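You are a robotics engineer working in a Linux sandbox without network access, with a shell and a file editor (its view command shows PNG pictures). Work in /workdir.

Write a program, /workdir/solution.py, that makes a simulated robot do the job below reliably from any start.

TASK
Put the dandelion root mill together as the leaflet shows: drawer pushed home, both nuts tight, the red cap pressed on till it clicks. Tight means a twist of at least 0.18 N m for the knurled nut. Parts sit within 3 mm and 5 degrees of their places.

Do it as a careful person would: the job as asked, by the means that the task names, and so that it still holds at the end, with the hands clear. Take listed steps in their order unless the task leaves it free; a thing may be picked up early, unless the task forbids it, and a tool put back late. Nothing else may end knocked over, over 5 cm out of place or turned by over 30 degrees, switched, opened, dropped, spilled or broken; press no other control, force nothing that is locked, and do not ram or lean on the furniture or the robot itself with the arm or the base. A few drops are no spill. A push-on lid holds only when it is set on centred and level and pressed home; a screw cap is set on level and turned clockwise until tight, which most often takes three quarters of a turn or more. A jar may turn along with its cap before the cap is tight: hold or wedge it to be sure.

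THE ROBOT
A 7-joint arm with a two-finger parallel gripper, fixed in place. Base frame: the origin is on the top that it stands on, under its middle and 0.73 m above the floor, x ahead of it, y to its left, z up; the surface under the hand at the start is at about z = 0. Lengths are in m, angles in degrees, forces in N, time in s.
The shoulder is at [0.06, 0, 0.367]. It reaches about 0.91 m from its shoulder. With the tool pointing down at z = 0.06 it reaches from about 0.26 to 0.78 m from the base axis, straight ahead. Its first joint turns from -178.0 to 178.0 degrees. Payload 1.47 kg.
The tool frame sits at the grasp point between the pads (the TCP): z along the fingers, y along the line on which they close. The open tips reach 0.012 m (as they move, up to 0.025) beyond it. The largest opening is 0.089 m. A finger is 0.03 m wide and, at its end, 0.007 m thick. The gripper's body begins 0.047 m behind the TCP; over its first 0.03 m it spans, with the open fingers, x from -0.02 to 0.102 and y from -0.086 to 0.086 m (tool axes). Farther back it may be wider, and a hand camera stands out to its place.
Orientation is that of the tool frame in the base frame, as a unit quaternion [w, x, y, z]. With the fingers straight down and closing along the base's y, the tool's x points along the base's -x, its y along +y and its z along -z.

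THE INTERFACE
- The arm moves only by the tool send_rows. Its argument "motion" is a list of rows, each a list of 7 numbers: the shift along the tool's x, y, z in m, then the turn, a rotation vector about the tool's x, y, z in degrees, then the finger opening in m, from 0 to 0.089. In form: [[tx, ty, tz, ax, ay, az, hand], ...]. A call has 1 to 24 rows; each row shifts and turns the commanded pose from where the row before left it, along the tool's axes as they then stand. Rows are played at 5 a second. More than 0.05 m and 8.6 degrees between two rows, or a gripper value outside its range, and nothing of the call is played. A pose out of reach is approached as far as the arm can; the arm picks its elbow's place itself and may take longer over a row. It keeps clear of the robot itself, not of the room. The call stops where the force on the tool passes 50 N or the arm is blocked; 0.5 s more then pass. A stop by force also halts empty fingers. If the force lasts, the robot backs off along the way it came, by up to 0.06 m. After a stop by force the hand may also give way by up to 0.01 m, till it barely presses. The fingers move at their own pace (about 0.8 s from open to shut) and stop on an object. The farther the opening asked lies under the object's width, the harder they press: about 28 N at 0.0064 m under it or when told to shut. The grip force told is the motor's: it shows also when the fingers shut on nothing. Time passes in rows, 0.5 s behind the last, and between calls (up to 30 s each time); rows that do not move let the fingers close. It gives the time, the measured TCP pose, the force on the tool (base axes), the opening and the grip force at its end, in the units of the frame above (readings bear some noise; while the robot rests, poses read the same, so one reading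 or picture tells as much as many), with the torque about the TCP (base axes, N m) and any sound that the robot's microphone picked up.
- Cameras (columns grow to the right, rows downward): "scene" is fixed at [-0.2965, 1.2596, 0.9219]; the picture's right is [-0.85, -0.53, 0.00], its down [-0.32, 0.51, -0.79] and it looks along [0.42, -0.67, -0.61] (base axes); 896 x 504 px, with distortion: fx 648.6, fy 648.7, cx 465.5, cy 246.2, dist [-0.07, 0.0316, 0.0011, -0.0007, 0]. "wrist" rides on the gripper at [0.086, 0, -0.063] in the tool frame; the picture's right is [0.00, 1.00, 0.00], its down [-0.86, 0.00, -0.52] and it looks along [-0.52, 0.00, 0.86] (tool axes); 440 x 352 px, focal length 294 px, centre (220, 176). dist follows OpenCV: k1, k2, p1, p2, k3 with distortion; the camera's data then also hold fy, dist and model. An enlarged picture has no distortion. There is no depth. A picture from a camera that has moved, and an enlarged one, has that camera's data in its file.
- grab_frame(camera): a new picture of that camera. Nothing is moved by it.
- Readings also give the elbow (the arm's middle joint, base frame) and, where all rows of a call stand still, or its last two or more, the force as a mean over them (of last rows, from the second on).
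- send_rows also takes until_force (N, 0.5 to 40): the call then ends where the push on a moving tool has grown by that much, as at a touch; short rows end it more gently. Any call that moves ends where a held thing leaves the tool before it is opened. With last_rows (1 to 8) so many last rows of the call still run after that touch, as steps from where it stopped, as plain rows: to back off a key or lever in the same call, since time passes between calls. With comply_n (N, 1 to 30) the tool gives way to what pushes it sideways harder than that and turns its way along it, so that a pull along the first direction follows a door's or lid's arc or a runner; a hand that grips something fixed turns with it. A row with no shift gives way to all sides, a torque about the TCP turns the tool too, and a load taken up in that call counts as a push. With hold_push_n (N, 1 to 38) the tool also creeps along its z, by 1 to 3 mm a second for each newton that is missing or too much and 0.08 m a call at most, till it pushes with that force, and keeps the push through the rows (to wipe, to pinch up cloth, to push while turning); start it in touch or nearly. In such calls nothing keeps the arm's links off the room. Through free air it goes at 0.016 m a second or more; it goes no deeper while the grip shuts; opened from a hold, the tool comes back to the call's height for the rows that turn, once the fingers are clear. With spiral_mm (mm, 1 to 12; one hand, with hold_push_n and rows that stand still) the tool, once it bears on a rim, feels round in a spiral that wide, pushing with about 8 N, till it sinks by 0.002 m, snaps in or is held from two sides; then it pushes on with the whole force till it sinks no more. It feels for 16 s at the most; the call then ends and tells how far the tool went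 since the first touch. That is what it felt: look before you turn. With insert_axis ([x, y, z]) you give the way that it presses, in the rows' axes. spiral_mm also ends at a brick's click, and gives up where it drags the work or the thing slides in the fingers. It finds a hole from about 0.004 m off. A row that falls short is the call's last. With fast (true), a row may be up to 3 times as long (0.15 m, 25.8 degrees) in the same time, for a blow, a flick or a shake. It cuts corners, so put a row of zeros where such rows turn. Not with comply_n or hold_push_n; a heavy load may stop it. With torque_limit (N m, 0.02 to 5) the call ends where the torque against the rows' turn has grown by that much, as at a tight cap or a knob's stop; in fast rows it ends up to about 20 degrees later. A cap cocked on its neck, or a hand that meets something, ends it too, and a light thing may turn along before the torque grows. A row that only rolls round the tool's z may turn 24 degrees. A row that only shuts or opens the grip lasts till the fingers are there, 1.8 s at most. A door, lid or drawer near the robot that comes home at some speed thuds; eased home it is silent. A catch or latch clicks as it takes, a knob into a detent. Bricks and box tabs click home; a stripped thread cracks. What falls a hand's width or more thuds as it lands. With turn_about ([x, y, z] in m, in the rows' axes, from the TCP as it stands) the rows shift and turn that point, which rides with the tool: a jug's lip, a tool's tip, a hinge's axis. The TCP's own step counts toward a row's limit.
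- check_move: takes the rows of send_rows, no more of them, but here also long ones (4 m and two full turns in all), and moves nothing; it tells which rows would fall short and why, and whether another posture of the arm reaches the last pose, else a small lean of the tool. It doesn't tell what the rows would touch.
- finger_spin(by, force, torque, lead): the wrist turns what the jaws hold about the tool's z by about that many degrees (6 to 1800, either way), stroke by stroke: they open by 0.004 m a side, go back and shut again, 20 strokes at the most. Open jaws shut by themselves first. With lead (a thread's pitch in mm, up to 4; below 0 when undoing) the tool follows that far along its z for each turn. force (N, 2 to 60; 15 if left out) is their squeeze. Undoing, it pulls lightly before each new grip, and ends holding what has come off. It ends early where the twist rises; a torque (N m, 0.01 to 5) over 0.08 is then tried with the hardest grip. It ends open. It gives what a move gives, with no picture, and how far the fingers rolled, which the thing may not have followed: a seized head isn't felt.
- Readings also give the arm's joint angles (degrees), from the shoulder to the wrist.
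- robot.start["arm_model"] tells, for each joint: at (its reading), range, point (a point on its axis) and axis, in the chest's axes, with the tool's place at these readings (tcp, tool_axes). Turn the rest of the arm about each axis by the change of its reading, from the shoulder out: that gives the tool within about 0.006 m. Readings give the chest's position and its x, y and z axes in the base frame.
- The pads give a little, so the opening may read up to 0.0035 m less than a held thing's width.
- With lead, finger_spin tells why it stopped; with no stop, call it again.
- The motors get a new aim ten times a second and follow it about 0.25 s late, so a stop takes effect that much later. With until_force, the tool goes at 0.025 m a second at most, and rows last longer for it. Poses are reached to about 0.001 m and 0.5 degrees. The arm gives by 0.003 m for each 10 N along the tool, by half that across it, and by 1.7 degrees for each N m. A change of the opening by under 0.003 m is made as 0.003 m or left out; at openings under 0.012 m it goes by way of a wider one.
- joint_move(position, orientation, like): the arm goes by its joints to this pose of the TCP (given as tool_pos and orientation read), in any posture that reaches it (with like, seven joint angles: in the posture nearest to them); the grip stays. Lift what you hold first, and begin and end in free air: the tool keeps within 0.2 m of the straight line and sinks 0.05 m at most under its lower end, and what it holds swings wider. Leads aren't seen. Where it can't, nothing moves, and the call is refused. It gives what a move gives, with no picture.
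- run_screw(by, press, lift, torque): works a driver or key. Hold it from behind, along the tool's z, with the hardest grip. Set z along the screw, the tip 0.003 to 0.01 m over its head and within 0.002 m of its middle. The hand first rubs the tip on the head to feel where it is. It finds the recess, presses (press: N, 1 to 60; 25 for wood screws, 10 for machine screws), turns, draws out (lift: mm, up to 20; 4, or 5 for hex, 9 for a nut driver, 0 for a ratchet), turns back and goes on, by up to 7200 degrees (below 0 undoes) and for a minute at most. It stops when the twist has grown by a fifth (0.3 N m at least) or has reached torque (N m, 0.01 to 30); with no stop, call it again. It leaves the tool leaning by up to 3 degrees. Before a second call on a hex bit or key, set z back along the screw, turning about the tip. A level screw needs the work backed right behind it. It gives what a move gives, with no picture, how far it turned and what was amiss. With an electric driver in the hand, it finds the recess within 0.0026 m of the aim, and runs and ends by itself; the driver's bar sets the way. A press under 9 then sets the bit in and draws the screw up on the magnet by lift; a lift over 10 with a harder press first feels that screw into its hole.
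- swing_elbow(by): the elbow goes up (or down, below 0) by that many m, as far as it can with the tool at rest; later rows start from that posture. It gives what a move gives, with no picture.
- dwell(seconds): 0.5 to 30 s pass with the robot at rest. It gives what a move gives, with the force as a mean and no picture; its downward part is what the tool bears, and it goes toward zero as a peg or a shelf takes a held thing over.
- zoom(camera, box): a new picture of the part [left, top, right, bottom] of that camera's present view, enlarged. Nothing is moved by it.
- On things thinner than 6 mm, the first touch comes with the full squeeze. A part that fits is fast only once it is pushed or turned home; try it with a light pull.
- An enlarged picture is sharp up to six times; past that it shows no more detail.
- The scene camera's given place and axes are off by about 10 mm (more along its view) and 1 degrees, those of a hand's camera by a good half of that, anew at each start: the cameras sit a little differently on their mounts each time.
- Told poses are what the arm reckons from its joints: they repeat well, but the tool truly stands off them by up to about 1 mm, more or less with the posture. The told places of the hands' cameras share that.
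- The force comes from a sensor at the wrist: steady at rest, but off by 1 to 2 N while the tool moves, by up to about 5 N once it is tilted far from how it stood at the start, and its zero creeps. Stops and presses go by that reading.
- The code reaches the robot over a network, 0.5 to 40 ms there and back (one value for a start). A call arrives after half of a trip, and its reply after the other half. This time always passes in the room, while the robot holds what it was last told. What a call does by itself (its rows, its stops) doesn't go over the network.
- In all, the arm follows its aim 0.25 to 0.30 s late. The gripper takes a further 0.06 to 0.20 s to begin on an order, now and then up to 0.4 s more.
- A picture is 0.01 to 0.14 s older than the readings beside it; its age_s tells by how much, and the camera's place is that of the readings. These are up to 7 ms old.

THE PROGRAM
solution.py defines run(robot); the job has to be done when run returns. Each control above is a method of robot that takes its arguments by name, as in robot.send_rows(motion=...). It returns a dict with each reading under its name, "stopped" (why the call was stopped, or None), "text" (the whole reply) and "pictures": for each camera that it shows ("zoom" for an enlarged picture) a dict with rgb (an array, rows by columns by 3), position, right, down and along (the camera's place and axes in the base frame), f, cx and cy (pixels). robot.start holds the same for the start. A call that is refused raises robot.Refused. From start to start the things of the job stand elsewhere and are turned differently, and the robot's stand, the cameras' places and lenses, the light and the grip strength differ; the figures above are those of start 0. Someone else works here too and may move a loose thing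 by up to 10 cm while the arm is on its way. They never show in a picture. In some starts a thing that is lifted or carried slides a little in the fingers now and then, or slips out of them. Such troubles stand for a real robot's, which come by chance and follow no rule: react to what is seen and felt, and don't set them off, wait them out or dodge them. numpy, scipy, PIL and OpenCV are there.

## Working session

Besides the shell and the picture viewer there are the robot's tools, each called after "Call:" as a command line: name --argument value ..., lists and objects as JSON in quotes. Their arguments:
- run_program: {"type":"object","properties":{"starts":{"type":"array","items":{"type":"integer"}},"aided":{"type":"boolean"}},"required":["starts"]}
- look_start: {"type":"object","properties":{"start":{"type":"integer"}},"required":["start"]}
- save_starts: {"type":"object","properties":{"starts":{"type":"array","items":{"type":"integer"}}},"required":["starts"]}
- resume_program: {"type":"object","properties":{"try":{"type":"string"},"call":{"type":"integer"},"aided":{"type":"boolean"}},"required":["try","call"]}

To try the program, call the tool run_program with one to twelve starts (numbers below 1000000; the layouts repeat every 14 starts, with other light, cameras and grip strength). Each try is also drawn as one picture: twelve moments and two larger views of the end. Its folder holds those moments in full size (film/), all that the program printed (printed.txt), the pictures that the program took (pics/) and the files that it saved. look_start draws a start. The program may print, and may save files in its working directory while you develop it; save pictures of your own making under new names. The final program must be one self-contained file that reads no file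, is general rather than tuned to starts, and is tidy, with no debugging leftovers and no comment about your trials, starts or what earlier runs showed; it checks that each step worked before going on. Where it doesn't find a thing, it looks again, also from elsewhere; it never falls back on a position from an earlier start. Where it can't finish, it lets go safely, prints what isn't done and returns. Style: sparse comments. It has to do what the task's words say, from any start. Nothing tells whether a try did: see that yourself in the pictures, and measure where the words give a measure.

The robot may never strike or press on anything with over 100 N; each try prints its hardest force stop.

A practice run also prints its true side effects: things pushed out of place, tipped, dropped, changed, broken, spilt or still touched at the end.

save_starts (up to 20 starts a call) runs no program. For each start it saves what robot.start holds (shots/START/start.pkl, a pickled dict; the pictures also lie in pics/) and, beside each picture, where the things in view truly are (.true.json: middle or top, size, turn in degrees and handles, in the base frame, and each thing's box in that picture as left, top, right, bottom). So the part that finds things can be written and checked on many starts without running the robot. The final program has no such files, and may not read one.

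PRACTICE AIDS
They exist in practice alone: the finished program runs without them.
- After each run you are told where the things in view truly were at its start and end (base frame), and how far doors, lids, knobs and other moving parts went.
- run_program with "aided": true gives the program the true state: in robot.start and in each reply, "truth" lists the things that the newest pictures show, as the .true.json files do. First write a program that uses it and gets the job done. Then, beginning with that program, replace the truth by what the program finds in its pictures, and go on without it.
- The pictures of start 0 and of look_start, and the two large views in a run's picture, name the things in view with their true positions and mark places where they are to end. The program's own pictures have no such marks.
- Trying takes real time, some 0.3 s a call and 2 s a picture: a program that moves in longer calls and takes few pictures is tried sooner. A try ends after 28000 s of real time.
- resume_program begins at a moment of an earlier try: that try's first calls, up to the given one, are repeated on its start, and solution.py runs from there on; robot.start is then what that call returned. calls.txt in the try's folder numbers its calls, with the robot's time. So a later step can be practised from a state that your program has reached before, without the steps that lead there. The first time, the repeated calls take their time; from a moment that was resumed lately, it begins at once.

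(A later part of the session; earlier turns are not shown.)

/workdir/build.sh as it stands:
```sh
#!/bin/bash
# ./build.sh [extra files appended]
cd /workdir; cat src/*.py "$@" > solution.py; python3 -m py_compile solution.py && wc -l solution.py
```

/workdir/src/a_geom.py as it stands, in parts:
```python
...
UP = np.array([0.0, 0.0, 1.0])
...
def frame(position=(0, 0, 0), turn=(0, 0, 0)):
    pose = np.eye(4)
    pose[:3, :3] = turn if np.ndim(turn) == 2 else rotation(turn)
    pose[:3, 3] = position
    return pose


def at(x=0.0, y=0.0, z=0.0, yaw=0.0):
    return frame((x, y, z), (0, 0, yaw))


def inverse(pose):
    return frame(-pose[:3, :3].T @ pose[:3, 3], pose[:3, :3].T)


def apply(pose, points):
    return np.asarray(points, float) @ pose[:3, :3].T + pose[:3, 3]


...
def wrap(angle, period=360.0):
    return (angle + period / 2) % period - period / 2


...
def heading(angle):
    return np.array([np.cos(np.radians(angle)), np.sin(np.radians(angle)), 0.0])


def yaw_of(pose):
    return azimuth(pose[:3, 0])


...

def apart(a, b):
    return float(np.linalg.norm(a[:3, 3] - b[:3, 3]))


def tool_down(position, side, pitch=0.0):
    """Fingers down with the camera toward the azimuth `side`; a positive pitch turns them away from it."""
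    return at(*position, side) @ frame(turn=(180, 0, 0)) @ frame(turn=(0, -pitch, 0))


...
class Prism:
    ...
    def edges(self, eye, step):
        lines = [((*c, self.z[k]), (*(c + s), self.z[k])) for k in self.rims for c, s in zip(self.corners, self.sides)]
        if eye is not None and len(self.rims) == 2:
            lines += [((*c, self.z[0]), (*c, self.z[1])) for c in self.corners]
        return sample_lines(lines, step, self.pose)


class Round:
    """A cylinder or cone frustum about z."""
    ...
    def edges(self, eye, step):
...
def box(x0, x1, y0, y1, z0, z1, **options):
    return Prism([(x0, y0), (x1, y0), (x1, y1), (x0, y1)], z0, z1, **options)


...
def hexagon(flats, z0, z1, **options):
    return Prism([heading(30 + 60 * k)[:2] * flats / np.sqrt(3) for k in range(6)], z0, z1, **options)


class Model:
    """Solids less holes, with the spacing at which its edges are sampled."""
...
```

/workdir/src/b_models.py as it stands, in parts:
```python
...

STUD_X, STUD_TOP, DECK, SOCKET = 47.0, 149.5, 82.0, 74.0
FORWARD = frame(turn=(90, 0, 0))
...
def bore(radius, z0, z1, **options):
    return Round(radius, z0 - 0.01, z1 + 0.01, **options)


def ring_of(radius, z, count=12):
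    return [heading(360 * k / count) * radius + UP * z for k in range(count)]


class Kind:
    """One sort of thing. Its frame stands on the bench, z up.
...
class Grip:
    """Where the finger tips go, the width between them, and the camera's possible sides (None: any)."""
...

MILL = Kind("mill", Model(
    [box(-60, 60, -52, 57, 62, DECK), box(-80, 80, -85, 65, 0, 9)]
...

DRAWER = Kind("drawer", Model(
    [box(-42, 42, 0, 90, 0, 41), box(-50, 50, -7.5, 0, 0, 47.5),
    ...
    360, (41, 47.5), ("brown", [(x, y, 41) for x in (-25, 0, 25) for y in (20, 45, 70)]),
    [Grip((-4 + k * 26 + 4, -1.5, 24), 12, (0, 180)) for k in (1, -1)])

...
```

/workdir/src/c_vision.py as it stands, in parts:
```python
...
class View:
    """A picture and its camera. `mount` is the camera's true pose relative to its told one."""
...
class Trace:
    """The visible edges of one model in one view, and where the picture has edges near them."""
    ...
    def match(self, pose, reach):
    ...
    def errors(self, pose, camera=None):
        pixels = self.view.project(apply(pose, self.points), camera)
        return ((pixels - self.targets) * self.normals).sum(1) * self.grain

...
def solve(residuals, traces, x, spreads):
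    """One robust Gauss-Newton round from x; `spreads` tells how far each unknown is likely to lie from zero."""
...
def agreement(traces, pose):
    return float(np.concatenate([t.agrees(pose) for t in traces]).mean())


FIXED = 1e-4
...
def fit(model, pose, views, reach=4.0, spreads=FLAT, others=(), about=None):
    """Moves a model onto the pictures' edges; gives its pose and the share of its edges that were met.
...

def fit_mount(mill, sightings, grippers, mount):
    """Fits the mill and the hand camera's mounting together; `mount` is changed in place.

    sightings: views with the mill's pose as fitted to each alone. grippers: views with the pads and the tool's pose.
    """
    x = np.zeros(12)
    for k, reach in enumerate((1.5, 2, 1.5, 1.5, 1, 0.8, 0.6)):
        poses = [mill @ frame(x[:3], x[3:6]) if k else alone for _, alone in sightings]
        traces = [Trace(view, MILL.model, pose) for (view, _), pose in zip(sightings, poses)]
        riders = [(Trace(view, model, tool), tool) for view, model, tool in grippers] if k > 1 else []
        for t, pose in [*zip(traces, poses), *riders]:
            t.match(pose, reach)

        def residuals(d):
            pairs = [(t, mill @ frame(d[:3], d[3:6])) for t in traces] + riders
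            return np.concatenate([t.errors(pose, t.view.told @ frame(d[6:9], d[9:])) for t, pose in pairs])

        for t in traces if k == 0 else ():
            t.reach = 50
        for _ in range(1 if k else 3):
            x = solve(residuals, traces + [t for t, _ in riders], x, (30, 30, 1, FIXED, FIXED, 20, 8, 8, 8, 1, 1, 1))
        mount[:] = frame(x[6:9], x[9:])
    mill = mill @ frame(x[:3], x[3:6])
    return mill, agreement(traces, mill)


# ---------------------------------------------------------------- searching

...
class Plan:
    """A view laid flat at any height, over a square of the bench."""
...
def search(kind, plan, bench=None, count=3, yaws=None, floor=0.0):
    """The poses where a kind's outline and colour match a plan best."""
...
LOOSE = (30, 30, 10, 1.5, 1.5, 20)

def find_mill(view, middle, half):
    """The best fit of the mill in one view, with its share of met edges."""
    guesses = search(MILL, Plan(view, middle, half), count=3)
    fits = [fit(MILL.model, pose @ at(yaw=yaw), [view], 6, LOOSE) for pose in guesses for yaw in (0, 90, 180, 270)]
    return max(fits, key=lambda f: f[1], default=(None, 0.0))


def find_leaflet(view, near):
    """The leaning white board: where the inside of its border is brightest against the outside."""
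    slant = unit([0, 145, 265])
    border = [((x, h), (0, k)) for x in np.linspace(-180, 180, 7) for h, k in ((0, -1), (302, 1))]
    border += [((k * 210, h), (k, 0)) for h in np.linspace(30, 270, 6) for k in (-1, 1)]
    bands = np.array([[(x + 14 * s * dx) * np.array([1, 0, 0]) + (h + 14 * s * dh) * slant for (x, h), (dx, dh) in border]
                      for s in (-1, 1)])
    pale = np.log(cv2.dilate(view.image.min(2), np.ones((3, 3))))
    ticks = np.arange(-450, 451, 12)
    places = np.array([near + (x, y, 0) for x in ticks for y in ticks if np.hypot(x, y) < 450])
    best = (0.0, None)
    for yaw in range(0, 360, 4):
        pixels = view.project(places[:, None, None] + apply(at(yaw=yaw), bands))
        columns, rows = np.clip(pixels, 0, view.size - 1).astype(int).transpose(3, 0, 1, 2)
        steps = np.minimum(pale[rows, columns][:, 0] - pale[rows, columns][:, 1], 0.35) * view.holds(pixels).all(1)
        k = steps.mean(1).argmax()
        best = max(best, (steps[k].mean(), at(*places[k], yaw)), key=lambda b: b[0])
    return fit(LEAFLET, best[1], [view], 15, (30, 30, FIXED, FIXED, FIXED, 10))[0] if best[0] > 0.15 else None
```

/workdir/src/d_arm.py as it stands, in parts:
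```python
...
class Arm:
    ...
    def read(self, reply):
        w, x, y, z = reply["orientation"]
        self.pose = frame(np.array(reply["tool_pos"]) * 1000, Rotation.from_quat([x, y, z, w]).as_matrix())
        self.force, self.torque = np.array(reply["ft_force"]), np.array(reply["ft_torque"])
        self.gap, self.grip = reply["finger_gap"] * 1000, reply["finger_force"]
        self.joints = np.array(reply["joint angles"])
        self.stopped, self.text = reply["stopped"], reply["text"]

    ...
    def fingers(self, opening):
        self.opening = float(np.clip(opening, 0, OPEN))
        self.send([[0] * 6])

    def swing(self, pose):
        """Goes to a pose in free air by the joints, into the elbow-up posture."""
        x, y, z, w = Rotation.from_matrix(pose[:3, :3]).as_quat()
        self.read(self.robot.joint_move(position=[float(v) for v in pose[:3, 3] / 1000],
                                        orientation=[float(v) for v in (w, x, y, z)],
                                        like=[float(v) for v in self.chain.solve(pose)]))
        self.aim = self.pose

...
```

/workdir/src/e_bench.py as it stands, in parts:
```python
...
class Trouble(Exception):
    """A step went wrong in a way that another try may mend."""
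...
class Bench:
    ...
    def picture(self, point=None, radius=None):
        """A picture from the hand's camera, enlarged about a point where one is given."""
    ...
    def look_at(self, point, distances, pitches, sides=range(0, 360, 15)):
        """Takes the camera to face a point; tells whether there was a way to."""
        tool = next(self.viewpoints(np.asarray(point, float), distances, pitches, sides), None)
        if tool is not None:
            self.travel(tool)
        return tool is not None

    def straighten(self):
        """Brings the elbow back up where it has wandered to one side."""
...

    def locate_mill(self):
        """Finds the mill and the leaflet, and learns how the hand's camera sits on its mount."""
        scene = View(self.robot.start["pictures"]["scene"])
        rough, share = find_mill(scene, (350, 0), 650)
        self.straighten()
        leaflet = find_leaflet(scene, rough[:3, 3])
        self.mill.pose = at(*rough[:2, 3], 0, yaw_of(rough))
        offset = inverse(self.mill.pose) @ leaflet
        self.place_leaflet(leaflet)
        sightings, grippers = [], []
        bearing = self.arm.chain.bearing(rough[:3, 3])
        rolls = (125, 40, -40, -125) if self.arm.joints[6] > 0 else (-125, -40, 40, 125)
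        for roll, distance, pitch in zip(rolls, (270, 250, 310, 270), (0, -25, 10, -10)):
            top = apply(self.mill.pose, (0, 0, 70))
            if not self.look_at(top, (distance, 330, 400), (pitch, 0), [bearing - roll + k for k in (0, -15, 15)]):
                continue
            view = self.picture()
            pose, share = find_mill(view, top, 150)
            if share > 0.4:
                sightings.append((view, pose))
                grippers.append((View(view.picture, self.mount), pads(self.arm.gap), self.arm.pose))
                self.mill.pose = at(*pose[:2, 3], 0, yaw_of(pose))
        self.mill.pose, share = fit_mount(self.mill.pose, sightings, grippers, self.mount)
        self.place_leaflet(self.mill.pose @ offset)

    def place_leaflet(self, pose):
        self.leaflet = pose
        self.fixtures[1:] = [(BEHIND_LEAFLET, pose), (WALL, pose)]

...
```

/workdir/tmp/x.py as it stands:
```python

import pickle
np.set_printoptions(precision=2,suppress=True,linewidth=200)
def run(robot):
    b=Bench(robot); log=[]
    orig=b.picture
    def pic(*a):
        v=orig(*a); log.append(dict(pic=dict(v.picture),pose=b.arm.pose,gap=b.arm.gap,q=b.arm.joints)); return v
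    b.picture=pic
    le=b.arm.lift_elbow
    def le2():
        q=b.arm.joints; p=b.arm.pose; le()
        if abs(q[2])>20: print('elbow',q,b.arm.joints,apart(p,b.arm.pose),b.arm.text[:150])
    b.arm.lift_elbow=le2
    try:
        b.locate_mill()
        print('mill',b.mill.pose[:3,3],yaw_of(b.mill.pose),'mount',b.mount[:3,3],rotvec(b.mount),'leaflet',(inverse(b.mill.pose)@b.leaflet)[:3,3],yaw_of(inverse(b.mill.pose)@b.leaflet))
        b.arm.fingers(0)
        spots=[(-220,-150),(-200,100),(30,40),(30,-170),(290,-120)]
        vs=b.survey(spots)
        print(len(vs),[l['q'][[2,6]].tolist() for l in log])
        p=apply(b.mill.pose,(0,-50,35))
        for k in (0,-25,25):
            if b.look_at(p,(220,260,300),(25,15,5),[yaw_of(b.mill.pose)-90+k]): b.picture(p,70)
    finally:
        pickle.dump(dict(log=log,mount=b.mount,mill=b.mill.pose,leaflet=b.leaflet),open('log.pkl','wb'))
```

View /workdir/tmp/m.png

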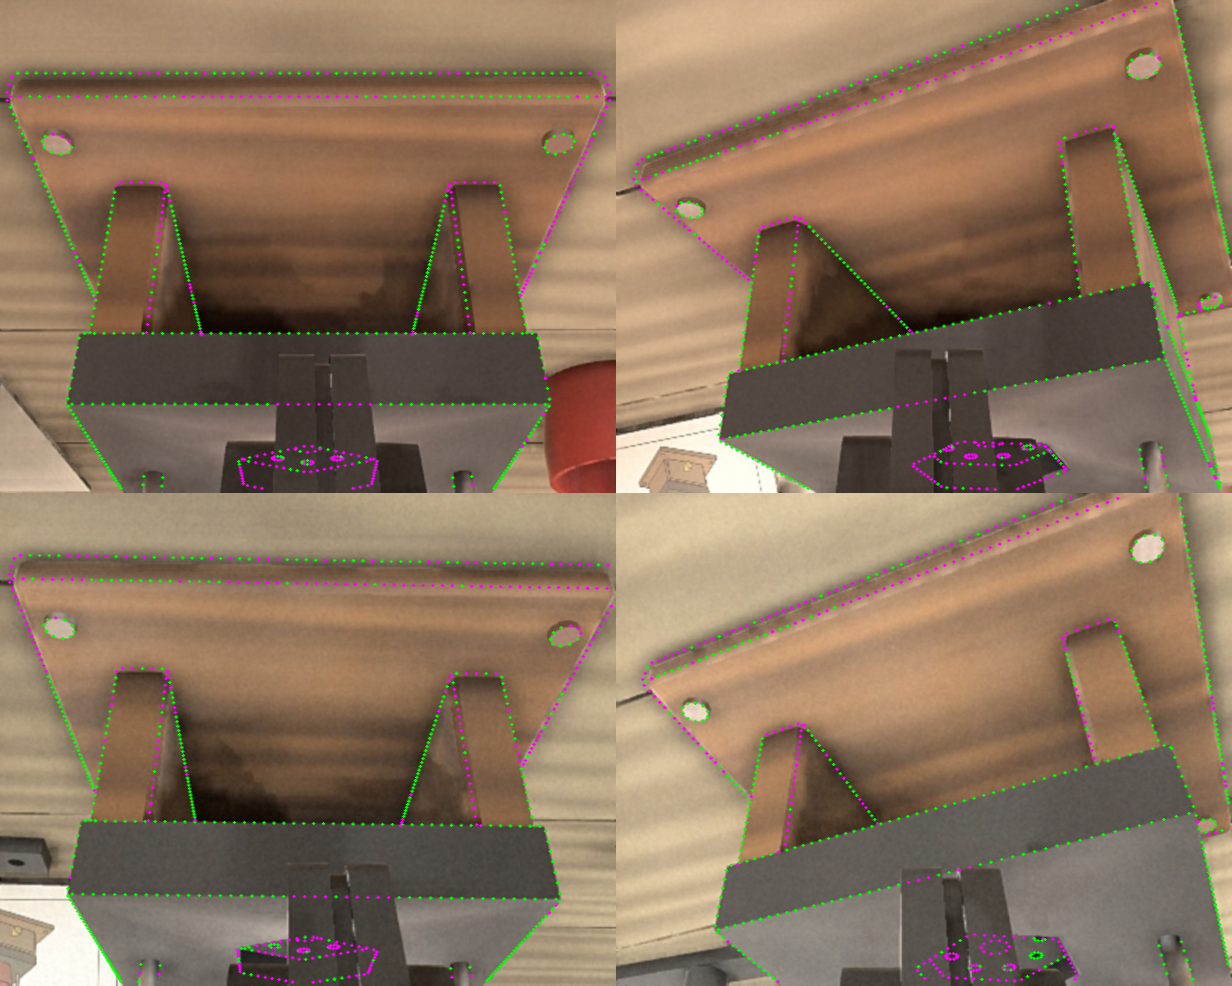

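```bash
cd /workdir && python3 - <<'EOF'
p='/workdir/src/b_models.py'; s=open(p).read()
old=s[s.index('MILL = Kind('):s.index('DRAWER = Kind(')]
new='''def mill_model(wood):
    """The wooden parts have rounded edges, so close fits leave their rims out."""
    return Model([box(-60, 60, -52, 57, 62, DECK), box(-79.5, 79.5, -84.5, 64.5, 0, FOOT, rims=wood)]
                 + [box(*sorted((k * 43, k * 58)), -50, 55, FOOT, 62, rims=wood) for k in (-1, 1)]
                 + [Round(2.85, DECK, STUD_TOP, at(k * STUD_X), rims=(1,)) for k in (-1, 1)]
                 + [Round(4, FOOT, 12, at(x, y), rims=(1,), flanks=False) for x in (-70, 70) for y in (-70, 55)],
                 [hexagon(40.6, SOCKET, DECK + 0.01), bore(4, 62, SOCKET, rims=(1,))]
                 + [bore(1.75, 62, SOCKET, pose=frame(p), rims=(1,)) for p in ring_of(13.5, 0, 8)], 2.5)


MILL = Kind("mill", mill_model((0, 1)), 360, (FOOT, 12, DECK))
IRONWORK = mill_model(())

'''
s=s.replace(old,new).replace('STUD_X, STUD_TOP, DECK, SOCKET = 47.0, 149.5, 82.0, 74.0','STUD_X, STUD_TOP, DECK, SOCKET, FOOT = 47.0, 149.5, 82.0, 74.0, 9.7')
s=s.replace('[Grip((-4 + k * 26 + 4, -1.5, 24), 12, (0, 180)) for k in (1, -1)]','[Grip((x, -1.5, 24), 12, (0, 180)) for x in (26, -26)]')
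open(p,'w').write(s)

p='/workdir/src/c_vision.py'; s=open(p).read()
old=s[s.index('def fit_mount('):s.index('# ---------------------------------------------------------------- searching')]
new='''def fit_mount(mill, sightings, mount):
    """Fits the mill and the hand camera's mounting together; `mount` is changed in place.

    sightings: views, each with the mill's pose as fitted to it alone.
    """
    x, spreads = np.zeros(12), (30, 30, 1, FIXED, FIXED, 20, 8, 8, 20, 1, 1, 1)
    for reach in (1.5, 1.5, 1.2, 0.8, 0.6):
        traces = [Trace(view, IRONWORK, pose) for view, pose in sightings]
        for t, (_, pose) in zip(traces, sightings):
            t.match(pose, reach)

        def residuals(d):
            return np.concatenate([t.errors(mill @ frame(d[:3], d[3:6]), t.view.told @ frame(d[6:9], d[9:])) for t in traces])

        for width in (50, 10, 3, reach):
            for t in traces:
                t.reach = width
            x = solve(residuals, traces, x, spreads)
        mount[:] = frame(x[6:9], x[9:])
        sightings = [(view, mill @ frame(x[:3], x[3:6])) for view, _ in sightings]
    return sightings[0][1], agreement(traces, sightings[0][1])


'''
s=s.replace(old,new)
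old=s[s.index('def find_mill('):s.index('def find_leaflet(')]
new='''def find_mill(view, middle, half, yaws=None):
    """The best fit of the mill in one view, with its share of met edges. The camera's told height may be far off."""
    plan = Plan(view, middle, half)
    guesses = [pose for floor in (-20, 0, 20) for pose in search(MILL, plan, None, 1 if yaws else 2, yaws, floor)]
    fits = [fit(MILL.model, pose @ at(yaw=yaw), [view], 6, LOOSE) for pose in guesses for yaw in (0, 90, 180, 270)]
    return max(fits, key=lambda f: f[1], default=(None, 0.0))


'''
s=s.replace(old,new)
open(p,'w').write(s)

p='/workdir/src/a_geom.py'; s=open(p).read()
s=s.replace('''def apart(a, b):''','''def upright(pose, z=0.0):
    return at(*pose[:2, 3], z, yaw_of(pose))


def apart(a, b):''')
open(p,'w').write(s)

p='/workdir/src/e_bench.py'; s=open(p).read()
old=s[s.index('    def locate_mill('):s.index('    def place_leaflet(')]
new='''    def sight_mill(self):
        """The mill and the leaflet as the fixed camera shows them; the arm moves aside if it hides them."""
        for bearing in (None, 0, 70, -70):
            if bearing is not None:
                self.arm.swing(tool_down(self.arm.chain.hub + heading(bearing) * 300 + UP * 420, bearing))
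            scene = View(self.robot.grab_frame(camera="scene")["pictures"]["scene"])
            mill, share = find_mill(scene, (350, 0), 650)
            leaflet = find_leaflet(scene, mill[:3, 3]) if share > 0.55 else None
            if leaflet is not None:
                return upright(mill), upright(leaflet)
        raise Trouble("the mill's base and its leaflet weren't found")

    def locate_mill(self):
        """Measures the mill from several sides, and so learns how the hand's camera sits on its mount."""
        self.mill.pose, leaflet = self.sight_mill()
        offset = inverse(self.mill.pose) @ leaflet
        self.place_leaflet(leaflet)
        self.straighten()
        top, yaws = apply(self.mill.pose, (0, 0, 70)), [yaw_of(self.mill.pose) + k for k in (-3, 0, 3)]
        bearing, way = self.arm.chain.bearing(top), np.sign(self.arm.joints[6])
        looks = [(115, 270, -25), (60, 230, 15), (0, 300, -20), (-50, 230, 15), (-110, 260, -10),
                 (-80, 300, 0), (-20, 260, 0), (30, 300, -10), (90, 260, 0)]
        sightings = []
        for roll, distance, pitch in looks:
            if len(sightings) < 5 and self.look_at(top, (distance, 330, 400), (pitch, 0),
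                                                   [bearing - way * roll + k for k in (0, -15, 15)]):
                view = self.picture()
                pose, share = find_mill(view, top, 150, yaws)
                if share > 0.6 and abs(wrap(yaw_of(pose) - yaws[1])) < 8:
                    sightings.append((view, pose))
        if len(sightings) < 3:
            raise Trouble("the mill's base couldn't be measured")
        self.mill.pose, _ = fit_mount(upright(sightings[0][1]), sightings, self.mount)
        self.place_leaflet(upright(self.mill.pose @ offset))

'''
s=s.replace(old,new)
open(p,'w').write(s)
EOF
python3 - <<'EOF'
s=open('/workdir/tmp/x.py').read()
s=s[:s.index("        p=apply(b.mill.pose,(0,-50,35))")]+s[s.index("    finally:"):]
s=s.replace("if abs(q[2])>20: print('elbow',q,b.arm.joints,apart(p,b.arm.pose),b.arm.text[:150])","if abs(q[2])>20: print('elbow',q[2],b.arm.joints[2])")
s=s.replace("        b.arm.fingers(0)\n","        n=len(log); b.arm.fingers(0)\n").replace("leaflet=b.leaflet)","leaflet=b.leaflet,n=n)")
open('/workdir/tmp/x.py','w').write(s)
EOF
./build.sh tmp/x.py
```

```text
925 solution.py
```

Call:
run_program --starts '[1,2,4,5,6,7,8]'

```text
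start 1: the program ran to its end; ended at 83 s after 36 calls; force stops 0; side effects: none; picture: runs/008_start1/film.png
truly, at the start (base frame, m): grounds drawer middle [0.369, 0.299, 0.024], turned -109.0 degrees; ring burr middle [0.697, -0.23, 0.011], turned 21.0 degrees; burr spindle middle [0.628, 0.07, 0.073], turned -40.0 degrees; mill hopper middle [0.337, 0.011, 0.023], turned -75.0 degrees; bearing bridge middle [0.711, -0.062, 0.01], turned -50.0 degrees; spacer collar middle [0.467, 0.17, 0.008], turned 42.0 degrees; mill crank middle [0.526, -0.263, 0.017], turned -32.0 degrees; knurled nut middle [0.38, -0.057, 0.008], turned -6.0 degrees; knurled nut middle [0.604, -0.358, 0.008], turned 124.0 degrees; spindle cap middle [0.423, -0.097, 0.009], turned 25.0 degrees; flower sign middle [0.24, 0.347, 0.038], turned -45.0 degrees; lettuce sign middle [0.201, 0.307, 0.038], turned -45.0 degrees; spindle holder middle [0.628, 0.07, 0.01], turned -40.0 degrees; leaf sign middle [0.198, 0.389, 0.038], turned -45.0 degrees; sign holder middle [0.199, 0.348, 0.01], turned -45.0 degrees; root sign middle [0.158, 0.349, 0.038], turned -45.0 degrees
truly, at the end (base frame, m): grounds drawer middle [0.369, 0.299, 0.024], turned -109.0 degrees; ring burr middle [0.697, -0.23, 0.011], turned 21.0 degrees; burr spindle middle [0.628, 0.07, 0.073], turned -40.0 degrees; mill hopper middle [0.337, 0.011, 0.023], turned -75.0 degrees; bearing bridge middle [0.711, -0.062, 0.01], turned -50.0 degrees; spacer collar middle [0.467, 0.17, 0.008], turned 42.0 degrees; mill crank middle [0.526, -0.263, 0.017], turned -32.0 degrees; knurled nut middle [0.38, -0.057, 0.008], turned -6.0 degrees; knurled nut middle [0.604, -0.358, 0.008], turned 124.0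 degrees; spindle cap middle [0.423, -0.097, 0.009], turned 25.0 degrees; mill leaflet middle [0.891, -0.054, 0.133], turned -45.0 degrees
elbow -22.7 -22.6
mill [525.45   2.08  -0.63] -45.056502603112975 mount [-6.81  2.84 23.34] [-0.14 -0.02 -0.17] leaflet [296.96 130.31   0.63] 0.24299079009964497
5 [[-7.3, -148.5], [-7.0, -51.8], [-10.7, -23.1], [-11.7, 19.6], [-17.9, 104.6], [-22.6, 86.1], [10.0, 112.7], [14.5, 111.5], [0.3, 111.2], [-8.1, 111.6], [-13.1, 90.7]]

start 2: the program ran to its end; ended at 77 s after 32 calls; force stops 0; side effects: none; picture: runs/008_start2/film.png
truly, at the start (base frame, m): grounds drawer middle [0.312, 0.133, 0.024], turned 157.0 degrees; ring burr middle [0.772, 0.16, 0.011], turned -78.0 degrees; burr spindle middle [0.538, 0.352, 0.073], turned 7.0 degrees; mill hopper middle [0.16, 0.406, 0.023], turned 25.0 degrees; bearing bridge middle [0.531, 0.239, 0.01], turned 28.0 degrees; spacer collar middle [0.008, 0.283, 0.008], turned -77.0 degrees; mill crank middle [0.654, 0.368, 0.017], turned 119.0 degrees; knurled nut middle [0.692, 0.239, 0.008], turned -32.0 degrees; knurled nut middle [0.466, 0.101, 0.008], turned -10.0 degrees; spindle cap middle [0.088, 0.31, 0.009], turned 91.0 degrees; spindle holder middle [0.538, 0.352, 0.01], turned 7.0 degrees; mill leaflet middle [0.686, 0.56, 0.133], turned 1.0 degrees
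truly, at the end (base frame, m): grounds drawer middle [0.312, 0.133, 0.024], turned 157.0 degrees; ring burr middle [0.772, 0.16, 0.011], turned -78.0 degrees; burr spindle middle [0.538, 0.352, 0.073], turned 7.0 degrees; mill hopper middle [0.16, 0.406, 0.023], turned 25.0 degrees; bearing bridge middle [0.531, 0.239, 0.01], turned 28.0 degrees; spacer collar middle [0.008, 0.283, 0.008], turned -77.0 degrees; mill crank middle [0.654, 0.368, 0.017], turned 119.0 degrees; knurled nut middle [0.692, 0.239, 0.008], turned -32.0 degrees; knurled nut middle [0.466, 0.101, 0.008], turned -10.0 degrees; spindle cap middle [0.088, 0.31, 0.009], turned 91.0 degrees; spindle holder middle [0.538, 0.352, 0.01], turned 7.0 degrees; mill leaflet middle [0.686, 0.56, 0.133], turned 1.0 degrees
mill [370.92 373.25   0.1 ] 0.11942486419109487 mount [-2.84 11.07 10.3 ] [-0.27  0.16  0.1 ] leaflet [318.52  94.43  -0.1 ] 1.165525809908581
5 [[15.3, -140.3], [6.0, -51.6], [3.9, -25.4], [-2.1, 24.2], [-13.1, 101.8], [5.7, 123.0], [10.8, 126.1], [-5.8, 123.5], [-11.7, 127.7], [-17.6, 103.1]]

start 4: the program ran to its end; ended at 82 s after 36 calls; force stops 0; side effects: none; picture: runs/008_start4/film.png
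truly, at the start (base frame, m): grounds drawer middle [0.354, 0.533, 0.024], turned 5.0 degrees; ring burr middle [0.637, 0.113, 0.011], turned 99.0 degrees; burr spindle middle [0.551, 0.416, 0.073], turned -5.0 degrees; mill hopper middle [0.225, 0.424, 0.023], turned 166.0 degrees; bearing bridge middle [0.54, 0.207, 0.01], turned -153.0 degrees; spacer collar middle [0.296, 0.159, 0.008], turned -76.0 degrees; mill crank middle [0.657, 0.357, 0.017], turned -55.0 degrees; knurled nut middle [0.444, 0.233, 0.008], turned 124.0 degrees; knurled nut middle [0.763, 0.243, 0.008], turned -100.0 degrees; spindle cap middle [0.422, 0.188, 0.009], turned -32.0 degrees; spindle holder middle [0.551, 0.416, 0.01], turned -5.0 degrees; lettuce sign middle [-0.025, 0.359, 0.038], turned 0.0 degrees; flower sign middle [-0.025, 0.415, 0.038], turned 0.0 degrees
truly, at the end (base frame, m): grounds drawer middle [0.354, 0.533, 0.024], turned 5.0 degrees; ring burr middle [0.637, 0.113, 0.011], turned 99.0 degrees; burr spindle middle [0.551, 0.416, 0.073], turned -5.0 degrees; mill hopper middle [0.225, 0.424, 0.023], turned 166.0 degrees; bearing bridge middle [0.54, 0.207, 0.01], turned -153.0 degrees; spacer collar middle [0.296, 0.159, 0.008], turned -76.0 degrees; mill crank middle [0.657, 0.357, 0.017], turned -55.0 degrees; knurled nut middle [0.444, 0.233, 0.008], turned 124.0 degrees; knurled nut middle [0.763, 0.243, 0.008], turned -100.0 degrees; spindle cap middle [0.422, 0.188, 0.009], turned -32.0 degrees; spindle holder middle [0.551, 0.416, 0.01], turned -5.0 degrees; mill leaflet middle [0.707, 0.579, 0.133], turned 5.0 degrees
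elbow -20.5 -7.5
elbow -22.8 -22.7
mill [418.93 372.3   -0.41] -0.17630219848132275 mount [-1.8   1.64  0.06] [-0.29 -0.31 -0.04] leaflet [291.26 114.42   0.41] 4.429022935148597
elbow -21.6 -21.6
elbow -24.3 -24.3
5 [[1.4, -143.1], [-13.2, -59.6], [-16.3, -27.0], [-7.6, 22.8], [-22.8, 97.5], [-3.7, 119.3], [-0.1, 108.7], [-16.0, 106.0], [-21.6, 112.5], [-24.3, 85.6]]

start 5: the program ran to its end; ended at 83 s after 35 calls; force stops 0; side effects: none; picture: runs/008_start5/film.png
truly, at the start (base frame, m): grounds drawer middle [0.344, -0.14, 0.024], turned -20.0 degrees; ring burr middle [0.707, -0.331, 0.011], turned 6.0 degrees; burr spindle middle [0.73, -0.197, 0.073], turned -53.0 degrees; mill hopper middle [0.487, 0.059, 0.023], turned 35.0 degrees; bearing bridge middle [0.608, -0.325, 0.01], turned 33.0 degrees; spacer collar middle [0.336, 0.081, 0.008], turned 151.0 degrees; mill crank middle [0.534, -0.216, 0.017], turned -58.0 degrees; knurled nut middle [0.459, -0.091, 0.008], turned 116.0 degrees; knurled nut middle [0.488, -0.257, 0.008], turned 131.0 degrees; spindle cap middle [0.552, 0.156, 0.009], turned 58.0 degrees
truly, at the end (base frame, m): grounds drawer middle [0.344, -0.14, 0.024], turned -20.0 degrees; ring burr middle [0.707, -0.331, 0.011], turned 6.0 degrees; burr spindle middle [0.73, -0.197, 0.073], turned -53.0 degrees; bearing bridge middle [0.608, -0.325, 0.01], turned 33.0 degrees; spacer collar middle [0.336, 0.081, 0.008], turned 151.0 degrees; mill crank middle [0.534, -0.216, 0.017], turned -58.0 degrees; knurled nut middle [0.459, -0.091, 0.008], turned 116.0 degrees; knurled nut middle [0.488, -0.257, 0.008], turned 131.0 degrees; spindle holder middle [0.73, -0.197, 0.01], turned -53.0 degrees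; mill leaflet middle [0.89, -0.078, 0.133], turned -41.0 degrees
elbow 26.5 12.4
elbow 25.0 9.6
elbow 36.0 4.9
mill [595.91 -68.57   1.1 ] -44.81185192532006 mount [-2.49 -1.21  1.91] [ 0.53 -0.32 -0.38] leaflet [218.8  111.74  -1.1 ] 3.85617171222068
5 [[12.5, 147.6], [9.7, 58.0], [13.5, 26.3], [16.0, -19.5], [5.1, -102.5], [-4.2, -119.3], [8.7, -120.3], [1.1, -122.7], [-7.1, -132.2], [-14.8, -60.3]]

start 6: the program ran to its end; ended at 84 s after 39 calls; force stops 0; side effects: none; picture: runs/008_start6/film.png
truly, at the start (base frame, m): grounds drawer middle [0.246, -0.108, 0.024], turned 11.0 degrees; ring burr middle [0.177, -0.567, 0.011], turned -63.0 degrees; burr spindle middle [0.377, -0.531, 0.073], turned -108.0 degrees; mill hopper middle [0.192, -0.406, 0.023], turned -84.0 degrees; bearing bridge middle [0.369, -0.634, 0.01], turned 162.0 degrees; spacer collar middle [0.506, -0.272, 0.008], turned 11.0 degrees; mill crank middle [0.111, -0.696, 0.017], turned -175.0 degrees; knurled nut middle [0.46, -0.613, 0.008], turned 178.0 degrees; knurled nut middle [0.257, -0.607, 0.008], turned 51.0 degrees; spindle cap middle [0.343, -0.22, 0.009], turned 84.0 degrees
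truly, at the end (base frame, m): grounds drawer middle [0.246, -0.108, 0.024], turned 11.0 degrees; ring burr middle [0.177, -0.567, 0.011], turned -63.0 degrees; burr spindle middle [0.377, -0.531, 0.073], turned -108.0 degrees; mill hopper middle [0.192, -0.406, 0.023], turned -84.0 degrees; bearing bridge middle [0.369, -0.634, 0.01], turned 162.0 degrees; spacer collar middle [0.506, -0.272, 0.008], turned 11.0 degrees; mill crank middle [0.111, -0.696, 0.017], turned -175.0 degrees; knurled nut middle [0.46, -0.613, 0.008], turned 178.0 degrees; knurled nut middle [0.257, -0.607, 0.008], turned 51.0 degrees; spindle cap middle [0.343, -0.22, 0.009], turned 84.0 degrees; spindle holder middle [0.377, -0.531, 0.01], turned -108.0 degrees; mill leaflet middle [0.592, -0.638, 0.133], turned -92.0 degrees
elbow 21.6 21.6
elbow 22.4 22.4
elbow 27.3 27.3
elbow 27.7 18.2
elbow 30.6 30.6
mill [ 372.96 -371.04   -1.38] -90.76334231281186 mount [ 5.03 -3.87  0.82] [-0.5  -0.09 -0.16] leaflet [260.72 131.12   1.38] -1.5732283733326724
elbow 42.0 42.0
elbow 32.4 32.4
5 [[21.6, 130.0], [22.4, 59.2], [27.3, 21.1], [18.3, -17.6], [30.6, -99.5], [13.9, -127.8], [42.0, -109.1], [32.4, -95.7], [16.6, -111.8], [17.1, -82.9]]

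start 7: the program ran to its end; ended at 78 s after 32 calls; force stops 0; side effects: none; picture: runs/008_start7/film.png
truly, at the start (base frame, m): grounds drawer middle [0.062, 0.287, 0.024], turned -170.0 degrees; ring burr middle [0.349, 0.207, 0.011], turned 81.0 degrees; burr spindle middle [0.469, 0.366, 0.073], turned 0.0 degrees; mill hopper middle [0.149, 0.503, 0.023], turned -126.0 degrees; bearing bridge middle [0.456, 0.253, 0.01], turned -70.0 degrees; spacer collar middle [0.208, 0.276, 0.008], turned -87.0 degrees; mill crank middle [0.574, 0.273, 0.017], turned 108.0 degrees; knurled nut middle [0.342, 0.554, 0.008], turned -20.0 degrees; knurled nut middle [0.337, 0.138, 0.008], turned 110.0 degrees; spindle cap middle [0.271, 0.485, 0.009], turned 126.0 degrees; spindle holder middle [0.469, 0.366, 0.01], turned 0.0 degrees; mill leaflet middle [0.61, 0.591, 0.133], turned 0.0 degrees
truly, at the end (base frame, m): grounds drawer middle [0.062, 0.287, 0.024], turned -170.0 degrees; ring burr middle [0.349, 0.207, 0.011], turned 81.0 degrees; burr spindle middle [0.469, 0.366, 0.073], turned 0.0 degrees; mill hopper middle [0.149, 0.503, 0.023], turned -126.0 degrees; bearing bridge middle [0.456, 0.253, 0.01], turned -70.0 degrees; spacer collar middle [0.208, 0.276, 0.008], turned -87.0 degrees; mill crank middle [0.574, 0.273, 0.017], turned 108.0 degrees; knurled nut middle [0.342, 0.554, 0.008], turned -20.0 degrees; knurled nut middle [0.337, 0.138, 0.008], turned 110.0 degrees; spindle cap middle [0.271, 0.485, 0.009], turned 126.0 degrees; spindle holder middle [0.469, 0.366, 0.01], turned 0.0 degrees; mill leaflet middle [0.61, 0.591, 0.133], turned 0.0 degrees
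mill [320.49 372.65   0.49] -0.12760231391714266 mount [ 0.74 -1.38  4.88] [ 0.46 -0.53  0.25] leaflet [290.89 125.97  -0.49] -0.23494659974701187
5 [[4.9, -145.3], [3.7, -49.7], [1.0, -26.1], [-1.7, 22.9], [-6.8, 104.6], [13.3, 126.7], [18.6, 131.9], [1.5, 129.7], [-4.2, 131.9], [-14.1, 120.0]]

start 8: the program ran to its end; ended at 81 s after 36 calls; force stops 0; side effects: none; picture: runs/008_start8/film.png
truly, at the start (base frame, m): grounds drawer middle [0.26, 0.197, 0.024], turned 49.0 degrees; ring burr middle [0.708, 0.286, 0.011], turned 110.0 degrees; burr spindle middle [0.592, 0.387, 0.073], turned -8.0 degrees; mill hopper middle [0.155, 0.322, 0.023], turned 87.0 degrees; bearing bridge middle [0.516, 0.122, 0.01], turned 40.0 degrees; spacer collar middle [0.2, 0.452, 0.008], turned 154.0 degrees; mill crank middle [0.733, 0.38, 0.017], turned -151.0 degrees; knurled nut middle [0.429, 0.177, 0.008], turned 67.0 degrees; knurled nut middle [0.645, 0.254, 0.008], turned 45.0 degrees; spindle cap middle [0.29, 0.41, 0.009], turned -101.0 degrees; spindle holder middle [0.592, 0.387, 0.01], turned -8.0 degrees
truly, at the end (base frame, m): grounds drawer middle [0.26, 0.197, 0.024], turned 49.0 degrees; ring burr middle [0.708, 0.286, 0.011], turned 110.0 degrees; burr spindle middle [0.592, 0.387, 0.073], turned -8.0 degrees; mill hopper middle [0.155, 0.322, 0.023], turned 87.0 degrees; bearing bridge middle [0.516, 0.122, 0.01], turned 40.0 degrees; spacer collar middle [0.2, 0.452, 0.008], turned 154.0 degrees; mill crank middle [0.733, 0.38, 0.017], turned -151.0 degrees; knurled nut middle [0.429, 0.177, 0.008], turned 67.0 degrees; knurled nut middle [0.645, 0.254, 0.008], turned 45.0 degrees; spindle cap middle [0.29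, 0.41, 0.009], turned -101.0 degrees; spindle holder middle [0.592, 0.387, 0.01], turned -8.0 degrees; mill leaflet middle [0.718, 0.572, 0.133], turned 4.0 degrees
elbow -31.9 -31.8
mill [420.37 370.61  -0.57] -0.231271993900472 mount [ 5.78 -2.35 -5.08] [ 0.28 -0.11 -0.14] leaflet [303.53 112.46   0.57] 3.581097604003741
elbow -27.8 -27.8
elbow -33.1 -33.1
elbow -32.3 -32.4
5 [[6.7, -141.7], [-7.5, -56.7], [-10.1, -26.8], [-15.2, 20.0], [-31.8, 95.3], [-11.9, 123.6], [-14.5, 107.0], [-27.8, 102.5], [-33.1, 113.5], [-32.4, 83.2]]
```

Call:
run_program --starts '[3,9,10,11,12,13]'

```text
start 3: the program ran to its end; ended at 85 s after 37 calls; force stops 0; side effects: none; picture: runs/009_start3/film.png
truly, at the start (base frame, m): grounds drawer middle [0.25, 0.336, 0.024], turned 127.0 degrees; ring burr middle [0.571, 0.224, 0.011], turned -25.0 degrees; burr spindle middle [0.598, 0.385, 0.073], turned 1.0 degrees; mill hopper middle [0.303, 0.204, 0.023], turned -88.0 degrees; bearing bridge middle [0.578, 0.119, 0.01], turned 152.0 degrees; spacer collar middle [0.217, 0.494, 0.008], turned 68.0 degrees; mill crank middle [0.317, 0.493, 0.017], turned 175.0 degrees; knurled nut middle [0.38, 0.205, 0.008], turned 122.0 degrees; knurled nut middle [0.481, 0.207, 0.008], turned 30.0 degrees; spindle cap middle [0.136, 0.363, 0.009], turned -124.0 degrees
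truly, at the end (base frame, m): grounds drawer middle [0.25, 0.336, 0.024], turned 127.0 degrees; ring burr middle [0.571, 0.224, 0.011], turned -25.0 degrees; burr spindle middle [0.598, 0.385, 0.073], turned 1.0 degrees; mill hopper middle [0.303, 0.204, 0.023], turned -88.0 degrees; bearing bridge middle [0.578, 0.119, 0.01], turned 152.0 degrees; mill crank middle [0.317, 0.493, 0.017], turned 175.0 degrees; knurled nut middle [0.38, 0.205, 0.008], turned 122.0 degrees; knurled nut middle [0.481, 0.207, 0.008], turned 30.0 degrees; spindle holder middle [0.598, 0.385, 0.01], turned 1.0 degrees; mill leaflet middle [0.757, 0.564, 0.133], turned 6.0 degrees
elbow 26.5 13.9
elbow 25.8 8.2
elbow 36.8 15.5
mill [420.97 371.44  -0.14] -0.09179474843102076 mount [-0.12  0.52  6.94] [-0.54  0.04  0.12] leaflet [344.56 101.21   0.14] 5.969513528276562
elbow 23.2 23.2
5 [[14.0, 137.5], [8.2, 57.3], [13.2, 25.6], [16.6, -19.1], [15.6, -99.7], [7.6, -124.5], [23.2, -111.5], [12.8, -104.2], [3.8, -115.7], [-0.8, -83.1]]

start 9: the program ran to its end; ended at 79 s after 34 calls; force stops 0; side effects: none; picture: runs/009_start9/film.png
truly, at the start (base frame, m): grounds drawer middle [0.226, 0.147, 0.024], turned -5.0 degrees; ring burr middle [0.44, 0.084, 0.011], turned -134.0 degrees; burr spindle middle [0.506, 0.32, 0.073], turned 14.0 degrees; mill hopper middle [0.207, 0.459, 0.023], turned 161.0 degrees; bearing bridge middle [0.616, 0.196, 0.01], turned 156.0 degrees; spacer collar middle [0.206, 0.278, 0.008], turned 143.0 degrees; mill crank middle [0.656, 0.393, 0.017], turned 9.0 degrees; knurled nut middle [0.507, 0.408, 0.008], turned -74.0 degrees; knurled nut middle [0.755, 0.27, 0.008], turned 158.0 degrees; spindle cap middle [0.054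, 0.464, 0.009], turned -179.0 degrees; flower sign middle [-0.075, 0.365, 0.038], turned 0.0 degrees; lettuce sign middle [-0.075, 0.309, 0.038], turned 0.0 degrees; leaf sign middle [-0.135, 0.365, 0.038], turned 0.0 degrees; root sign middle [-0.135, 0.309, 0.038], turned 0.0 degrees; sign holder middle [-0.105, 0.337, 0.01], turned 0.0 degrees
truly, at the end (base frame, m): grounds drawer middle [0.226, 0.147, 0.024], turned -5.0 degrees; ring burr middle [0.44, 0.084, 0.011], turned -134.0 degrees; burr spindle middle [0.506, 0.32, 0.073], turned 14.0 degrees; bearing bridge middle [0.616, 0.196, 0.01], turned 156.0 degrees; mill crank middle [0.656, 0.393, 0.017], turned 9.0 degrees; knurled nut middle [0.507, 0.408, 0.008], turned -74.0 degrees; knurled nut middle [0.755, 0.27, 0.008], turned 158.0 degrees; spindle holder middle [0.506, 0.32, 0.01], turned 14.0 degrees; mill leaflet middle [0.645, 0.544, 0.133], turned 1.0 degrees
elbow -21.7 -21.7
elbow -22.5 -3.1
mill [368.85 321.08  -0.17] 0.1138551312829791 mount [-2.59  2.29 -5.01] [-0.14 -0.22 -0.13] leaflet [271.43 137.15   0.17] 1.807720015453193
5 [[-14.1, -128.8], [-18.7, -58.3], [-21.7, -23.0], [-3.1, 23.5], [-11.8, 103.4], [11.3, 115.3], [17.1, 113.1], [4.1, 113.0], [-9.0, 124.8], [-12.8, 103.2]]

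start 10: the program ran to its end; ended at 83 s after 36 calls; force stops 0; side effects: none; picture: runs/009_start10/film.png
truly, at the start (base frame, m): grounds drawer middle [0.227, 0.271, 0.024], turned 105.0 degrees; ring burr middle [0.491, 0.18, 0.011], turned 143.0 degrees; burr spindle middle [0.6, 0.393, 0.073], turned 16.0 degrees; mill hopper middle [0.24, 0.393, 0.023], turned 72.0 degrees; bearing bridge middle [0.713, 0.276, 0.01], turned -180.0 degrees; spacer collar middle [0.338, 0.207, 0.008], turned -161.0 degrees; mill crank middle [0.397, 0.525, 0.017], turned -123.0 degrees; knurled nut middle [0.565, 0.302, 0.008], turned 66.0 degrees; knurled nut middle [0.674, 0.109, 0.008], turned 155.0 degrees; spindle cap middle [0.397, 0.114, 0.009], turned -65.0 degrees
truly, at the end (base frame, m): grounds drawer middle [0.227, 0.271, 0.024], turned 105.0 degrees; ring burr middle [0.491, 0.18, 0.011], turned 143.0 degrees; burr spindle middle [0.6, 0.393, 0.073], turned 16.0 degrees; mill hopper middle [0.24, 0.393, 0.023], turned 72.0 degrees; bearing bridge middle [0.713, 0.276, 0.01], turned -180.0 degrees; spacer collar middle [0.338, 0.207, 0.008], turned -161.0 degrees; mill crank middle [0.397, 0.525, 0.017], turned -123.0 degrees; knurled nut middle [0.565, 0.302, 0.008], turned 66.0 degrees; knurled nut middle [0.674, 0.109, 0.008], turned 155.0 degrees; spindle cap middle [0.397, 0.114, 0.009], turned -65.0 degrees; spindle holder middle [0.6, 0.393, 0.01], turned 16.0 degrees; mill leaflet middle [0.771, 0.588, 0.133], turned 4.0 degrees
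elbow -20.7 -20.7
mill [418.83 372.02   0.1 ] -0.2805283606398652 mount [ 4.08 -1.36  4.92] [-0.05 -0.59  0.15] leaflet [353.68 127.77  -0.1 ] 4.523426905225143
elbow -21.5 -21.4
elbow -24.1 -24.1
5 [[18.7, -126.9], [5.1, -53.3], [3.5, -24.7], [-4.9, 24.2], [-20.7, 97.9], [-3.6, 119.4], [-0.1, 108.4], [-15.9, 106.1], [-21.4, 112.4], [-24.1, 85.8]]

start 11: the program ran to its end; ended at 78 s after 34 calls; force stops 0; side effects: none; picture: runs/009_start11/film.png
truly, at the start (base frame, m): grounds drawer middle [0.149, 0.271, 0.024], turned 37.0 degrees; ring burr middle [0.493, 0.284, 0.011], turned -93.0 degrees; burr spindle middle [0.511, 0.366, 0.073], turned 13.0 degrees; mill hopper middle [0.212, 0.429, 0.023], turned -81.0 degrees; bearing bridge middle [0.437, 0.178, 0.01], turned -31.0 degrees; spacer collar middle [0.323, 0.248, 0.008], turned -126.0 degrees; mill crank middle [0.542, 0.063, 0.017], turned 74.0 degrees; knurled nut middle [0.719, 0.202, 0.008], turned 76.0 degrees; knurled nut middle [0.707, 0.334, 0.008], turned -82.0 degrees; spindle cap middle [0.348, 0.157, 0.009], turned 35.0 degrees; flower sign middle [-0.075, 0.415, 0.038], turned 0.0 degrees; lettuce sign middle [-0.075, 0.359, 0.038], turned 0.0 degrees
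truly, at the end (base frame, m): grounds drawer middle [0.149, 0.271, 0.024], turned 37.0 degrees; ring burr middle [0.493, 0.284, 0.011], turned -93.0 degrees; burr spindle middle [0.511, 0.366, 0.073], turned 13.0 degrees; mill hopper middle [0.212, 0.429, 0.023], turned -81.0 degrees; bearing bridge middle [0.437, 0.178, 0.01], turned -31.0 degrees; spacer collar middle [0.323, 0.248, 0.008], turned -126.0 degrees; mill crank middle [0.542, 0.063, 0.017], turned 74.0 degrees; knurled nut middle [0.719, 0.202, 0.008], turned 76.0 degrees; knurled nut middle [0.707, 0.334, 0.008], turned -82.0 degrees; spindle cap middle [0.348, 0.157, 0.009], turned 35.0 degrees; spindle holder middle [0.511, 0.366, 0.01], turned 13.0 degrees; mill leaflet middle [0.654, 0.598, 0.133], turned 0.0 degrees
elbow -21.7 -21.7
mill [370.65 373.83  -0.57] -0.5593955653705234 mount [ 2.76 -1.13 -7.45] [-0.49 -0.21  0.65] leaflet [287.89 134.8    0.57] -0.14028748003494604
elbow -23.9 -23.9
5 [[-10.0, -128.5], [-10.5, -53.7], [-13.0, -23.1], [-13.8, 19.3], [-21.7, 102.8], [-0.2, 125.5], [2.9, 125.1], [-12.6, 121.7], [-17.9, 128.2], [-23.9, 101.3]]

start 12: the program ran to its end; ended at 78 s after 34 calls; force stops 0; side effects: none; picture: runs/009_start12/film.png
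truly, at the start (base frame, m): grounds drawer middle [0.07, 0.446, 0.024], turned -109.0 degrees; ring burr middle [0.499, 0.216, 0.011], turned 161.0 degrees; burr spindle middle [0.451, 0.399, 0.073], turned 2.0 degrees; mill hopper middle [0.195, 0.409, 0.023], turned -12.0 degrees; bearing bridge middle [0.62, 0.213, 0.01], turned -36.0 degrees; spacer collar middle [0.329, 0.158, 0.008], turned 59.0 degrees; mill crank middle [0.559, 0.374, 0.017], turned 130.0 degrees; knurled nut middle [0.712, 0.344, 0.008], turned 156.0 degrees; knurled nut middle [0.342, 0.213, 0.008], turned 17.0 degrees; spindle cap middle [0.046, 0.286, 0.009], turned 92.0 degrees; flower sign middle [-0.125, 0.415, 0.038], turned 0.0 degrees; lettuce sign middle [-0.125, 0.359, 0.038], turned 0.0 degrees; leaf sign middle [-0.185, 0.415, 0.038], turned 0.0 degrees; root sign middle [-0.185, 0.359, 0.038], turned 0.0 degrees; sign holder middle [-0.155, 0.387, 0.01], turned 0.0 degrees; lettuce heart middle [-0.12, 0.242, 0.014], turned 84.0 degrees
truly, at the end (base frame, m): grounds drawer middle [0.07, 0.446, 0.024], turned -109.0 degrees; ring burr middle [0.499, 0.216, 0.011], turned 161.0 degrees; burr spindle middle [0.451, 0.399, 0.073], turned 2.0 degrees; mill hopper middle [0.195, 0.409, 0.023], turned -12.0 degrees; bearing bridge middle [0.62, 0.213, 0.01], turned -36.0 degrees; spacer collar middle [0.329, 0.158, 0.008], turned 59.0 degrees; mill crank middle [0.559, 0.374, 0.017], turned 130.0 degrees; knurled nut middle [0.712, 0.344, 0.008], turned 156.0 degrees; knurled nut middle [0.342, 0.213, 0.008], turned 17.0 degrees; spindle cap middle [0.046, 0.286, 0.009], turned 92.0 degrees; spindle holder middle [0.451, 0.399, 0.01], turned 2.0 degrees; mill leaflet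 middle [0.635, 0.583, 0.133], turned 3.0 degrees
elbow -21.6 -21.6
elbow -22.3 -2.3
mill [320.68 372.52  -0.15] -0.34695103882233247 mount [ 5.04 -2.39  3.78] [-0.07 -0.23  0.34] leaflet [316.03 126.61   0.15] 5.0927952701001304
5 [[-13.7, -128.6], [-18.7, -57.9], [-21.6, -22.8], [-2.4, 23.6], [-11.0, 102.9], [12.4, 127.6], [17.0, 131.5], [0.1, 129.6], [-5.5, 132.0], [-15.5, 119.7]]

start 13: the program ran to its end; ended at 86 s after 40 calls; force stops 0; side effects: none; picture: runs/009_start13/film.png
truly, at the start (base frame, m): grounds drawer middle [0.202, 0.278, 0.024], turned 10.0 degrees; ring burr middle [0.515, 0.22, 0.011], turned -55.0 degrees; burr spindle middle [0.585, 0.355, 0.073], turned 6.0 degrees; mill hopper middle [0.105, 0.402, 0.023], turned 147.0 degrees; bearing bridge middle [0.794, 0.266, 0.01], turned -93.0 degrees; spacer collar middle [0.491, 0.122, 0.008], turned 95.0 degrees; mill crank middle [0.748, 0.401, 0.017], turned 139.0 degrees; knurled nut middle [0.647, 0.277, 0.008], turned -13.0 degrees; knurled nut middle [0.314, 0.219, 0.008], turned -118.0 degrees; spindle cap middle [0.053, 0.259, 0.009], turned -56.0 degrees
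truly, at the end (base frame, m): grounds drawer middle [0.202, 0.278, 0.024], turned 10.0 degrees; ring burr middle [0.515, 0.22, 0.011], turned -55.0 degrees; burr spindle middle [0.585, 0.355, 0.073], turned 6.0 degrees; mill hopper middle [0.105, 0.402, 0.023], turned 147.0 degrees; bearing bridge middle [0.794, 0.266, 0.01], turned -93.0 degrees; spacer collar middle [0.491, 0.122, 0.008], turned 95.0 degrees; mill crank middle [0.748, 0.401, 0.017], turned 139.0 degrees; knurled nut middle [0.647, 0.277, 0.008], turned -13.0 degrees; knurled nut middle [0.314, 0.219, 0.008], turned -118.0 degrees; spindle cap middle [0.053, 0.259, 0.009], turned -56.0 degrees; spindle holder middle [0.585, 0.355, 0.01], turned 6.0 degrees; mill leaflet middle [0.726, 0.591, 0.133], turned 0.0 degrees
elbow 27.8 12.5
elbow 22.1 22.0
elbow 28.0 28.0
elbow 27.5 16.0
elbow 33.4 33.3
mill [419.5  372.93  -0.16] -0.05176819603067218 mount [ 2.86  7.69 -9.57] [-0.1   0.46 -0.03] leaflet [307.06 125.9    0.16] 0.24070852028330433
elbow 39.9 39.8
elbow 28.2 28.2
5 [[12.6, 137.8], [22.0, 61.8], [28.0, 26.5], [16.1, -19.5], [33.3, -96.4], [19.6, -130.5], [39.8, -108.7], [28.2, -100.7], [18.7, -116.1], [14.3, -78.5]]
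```

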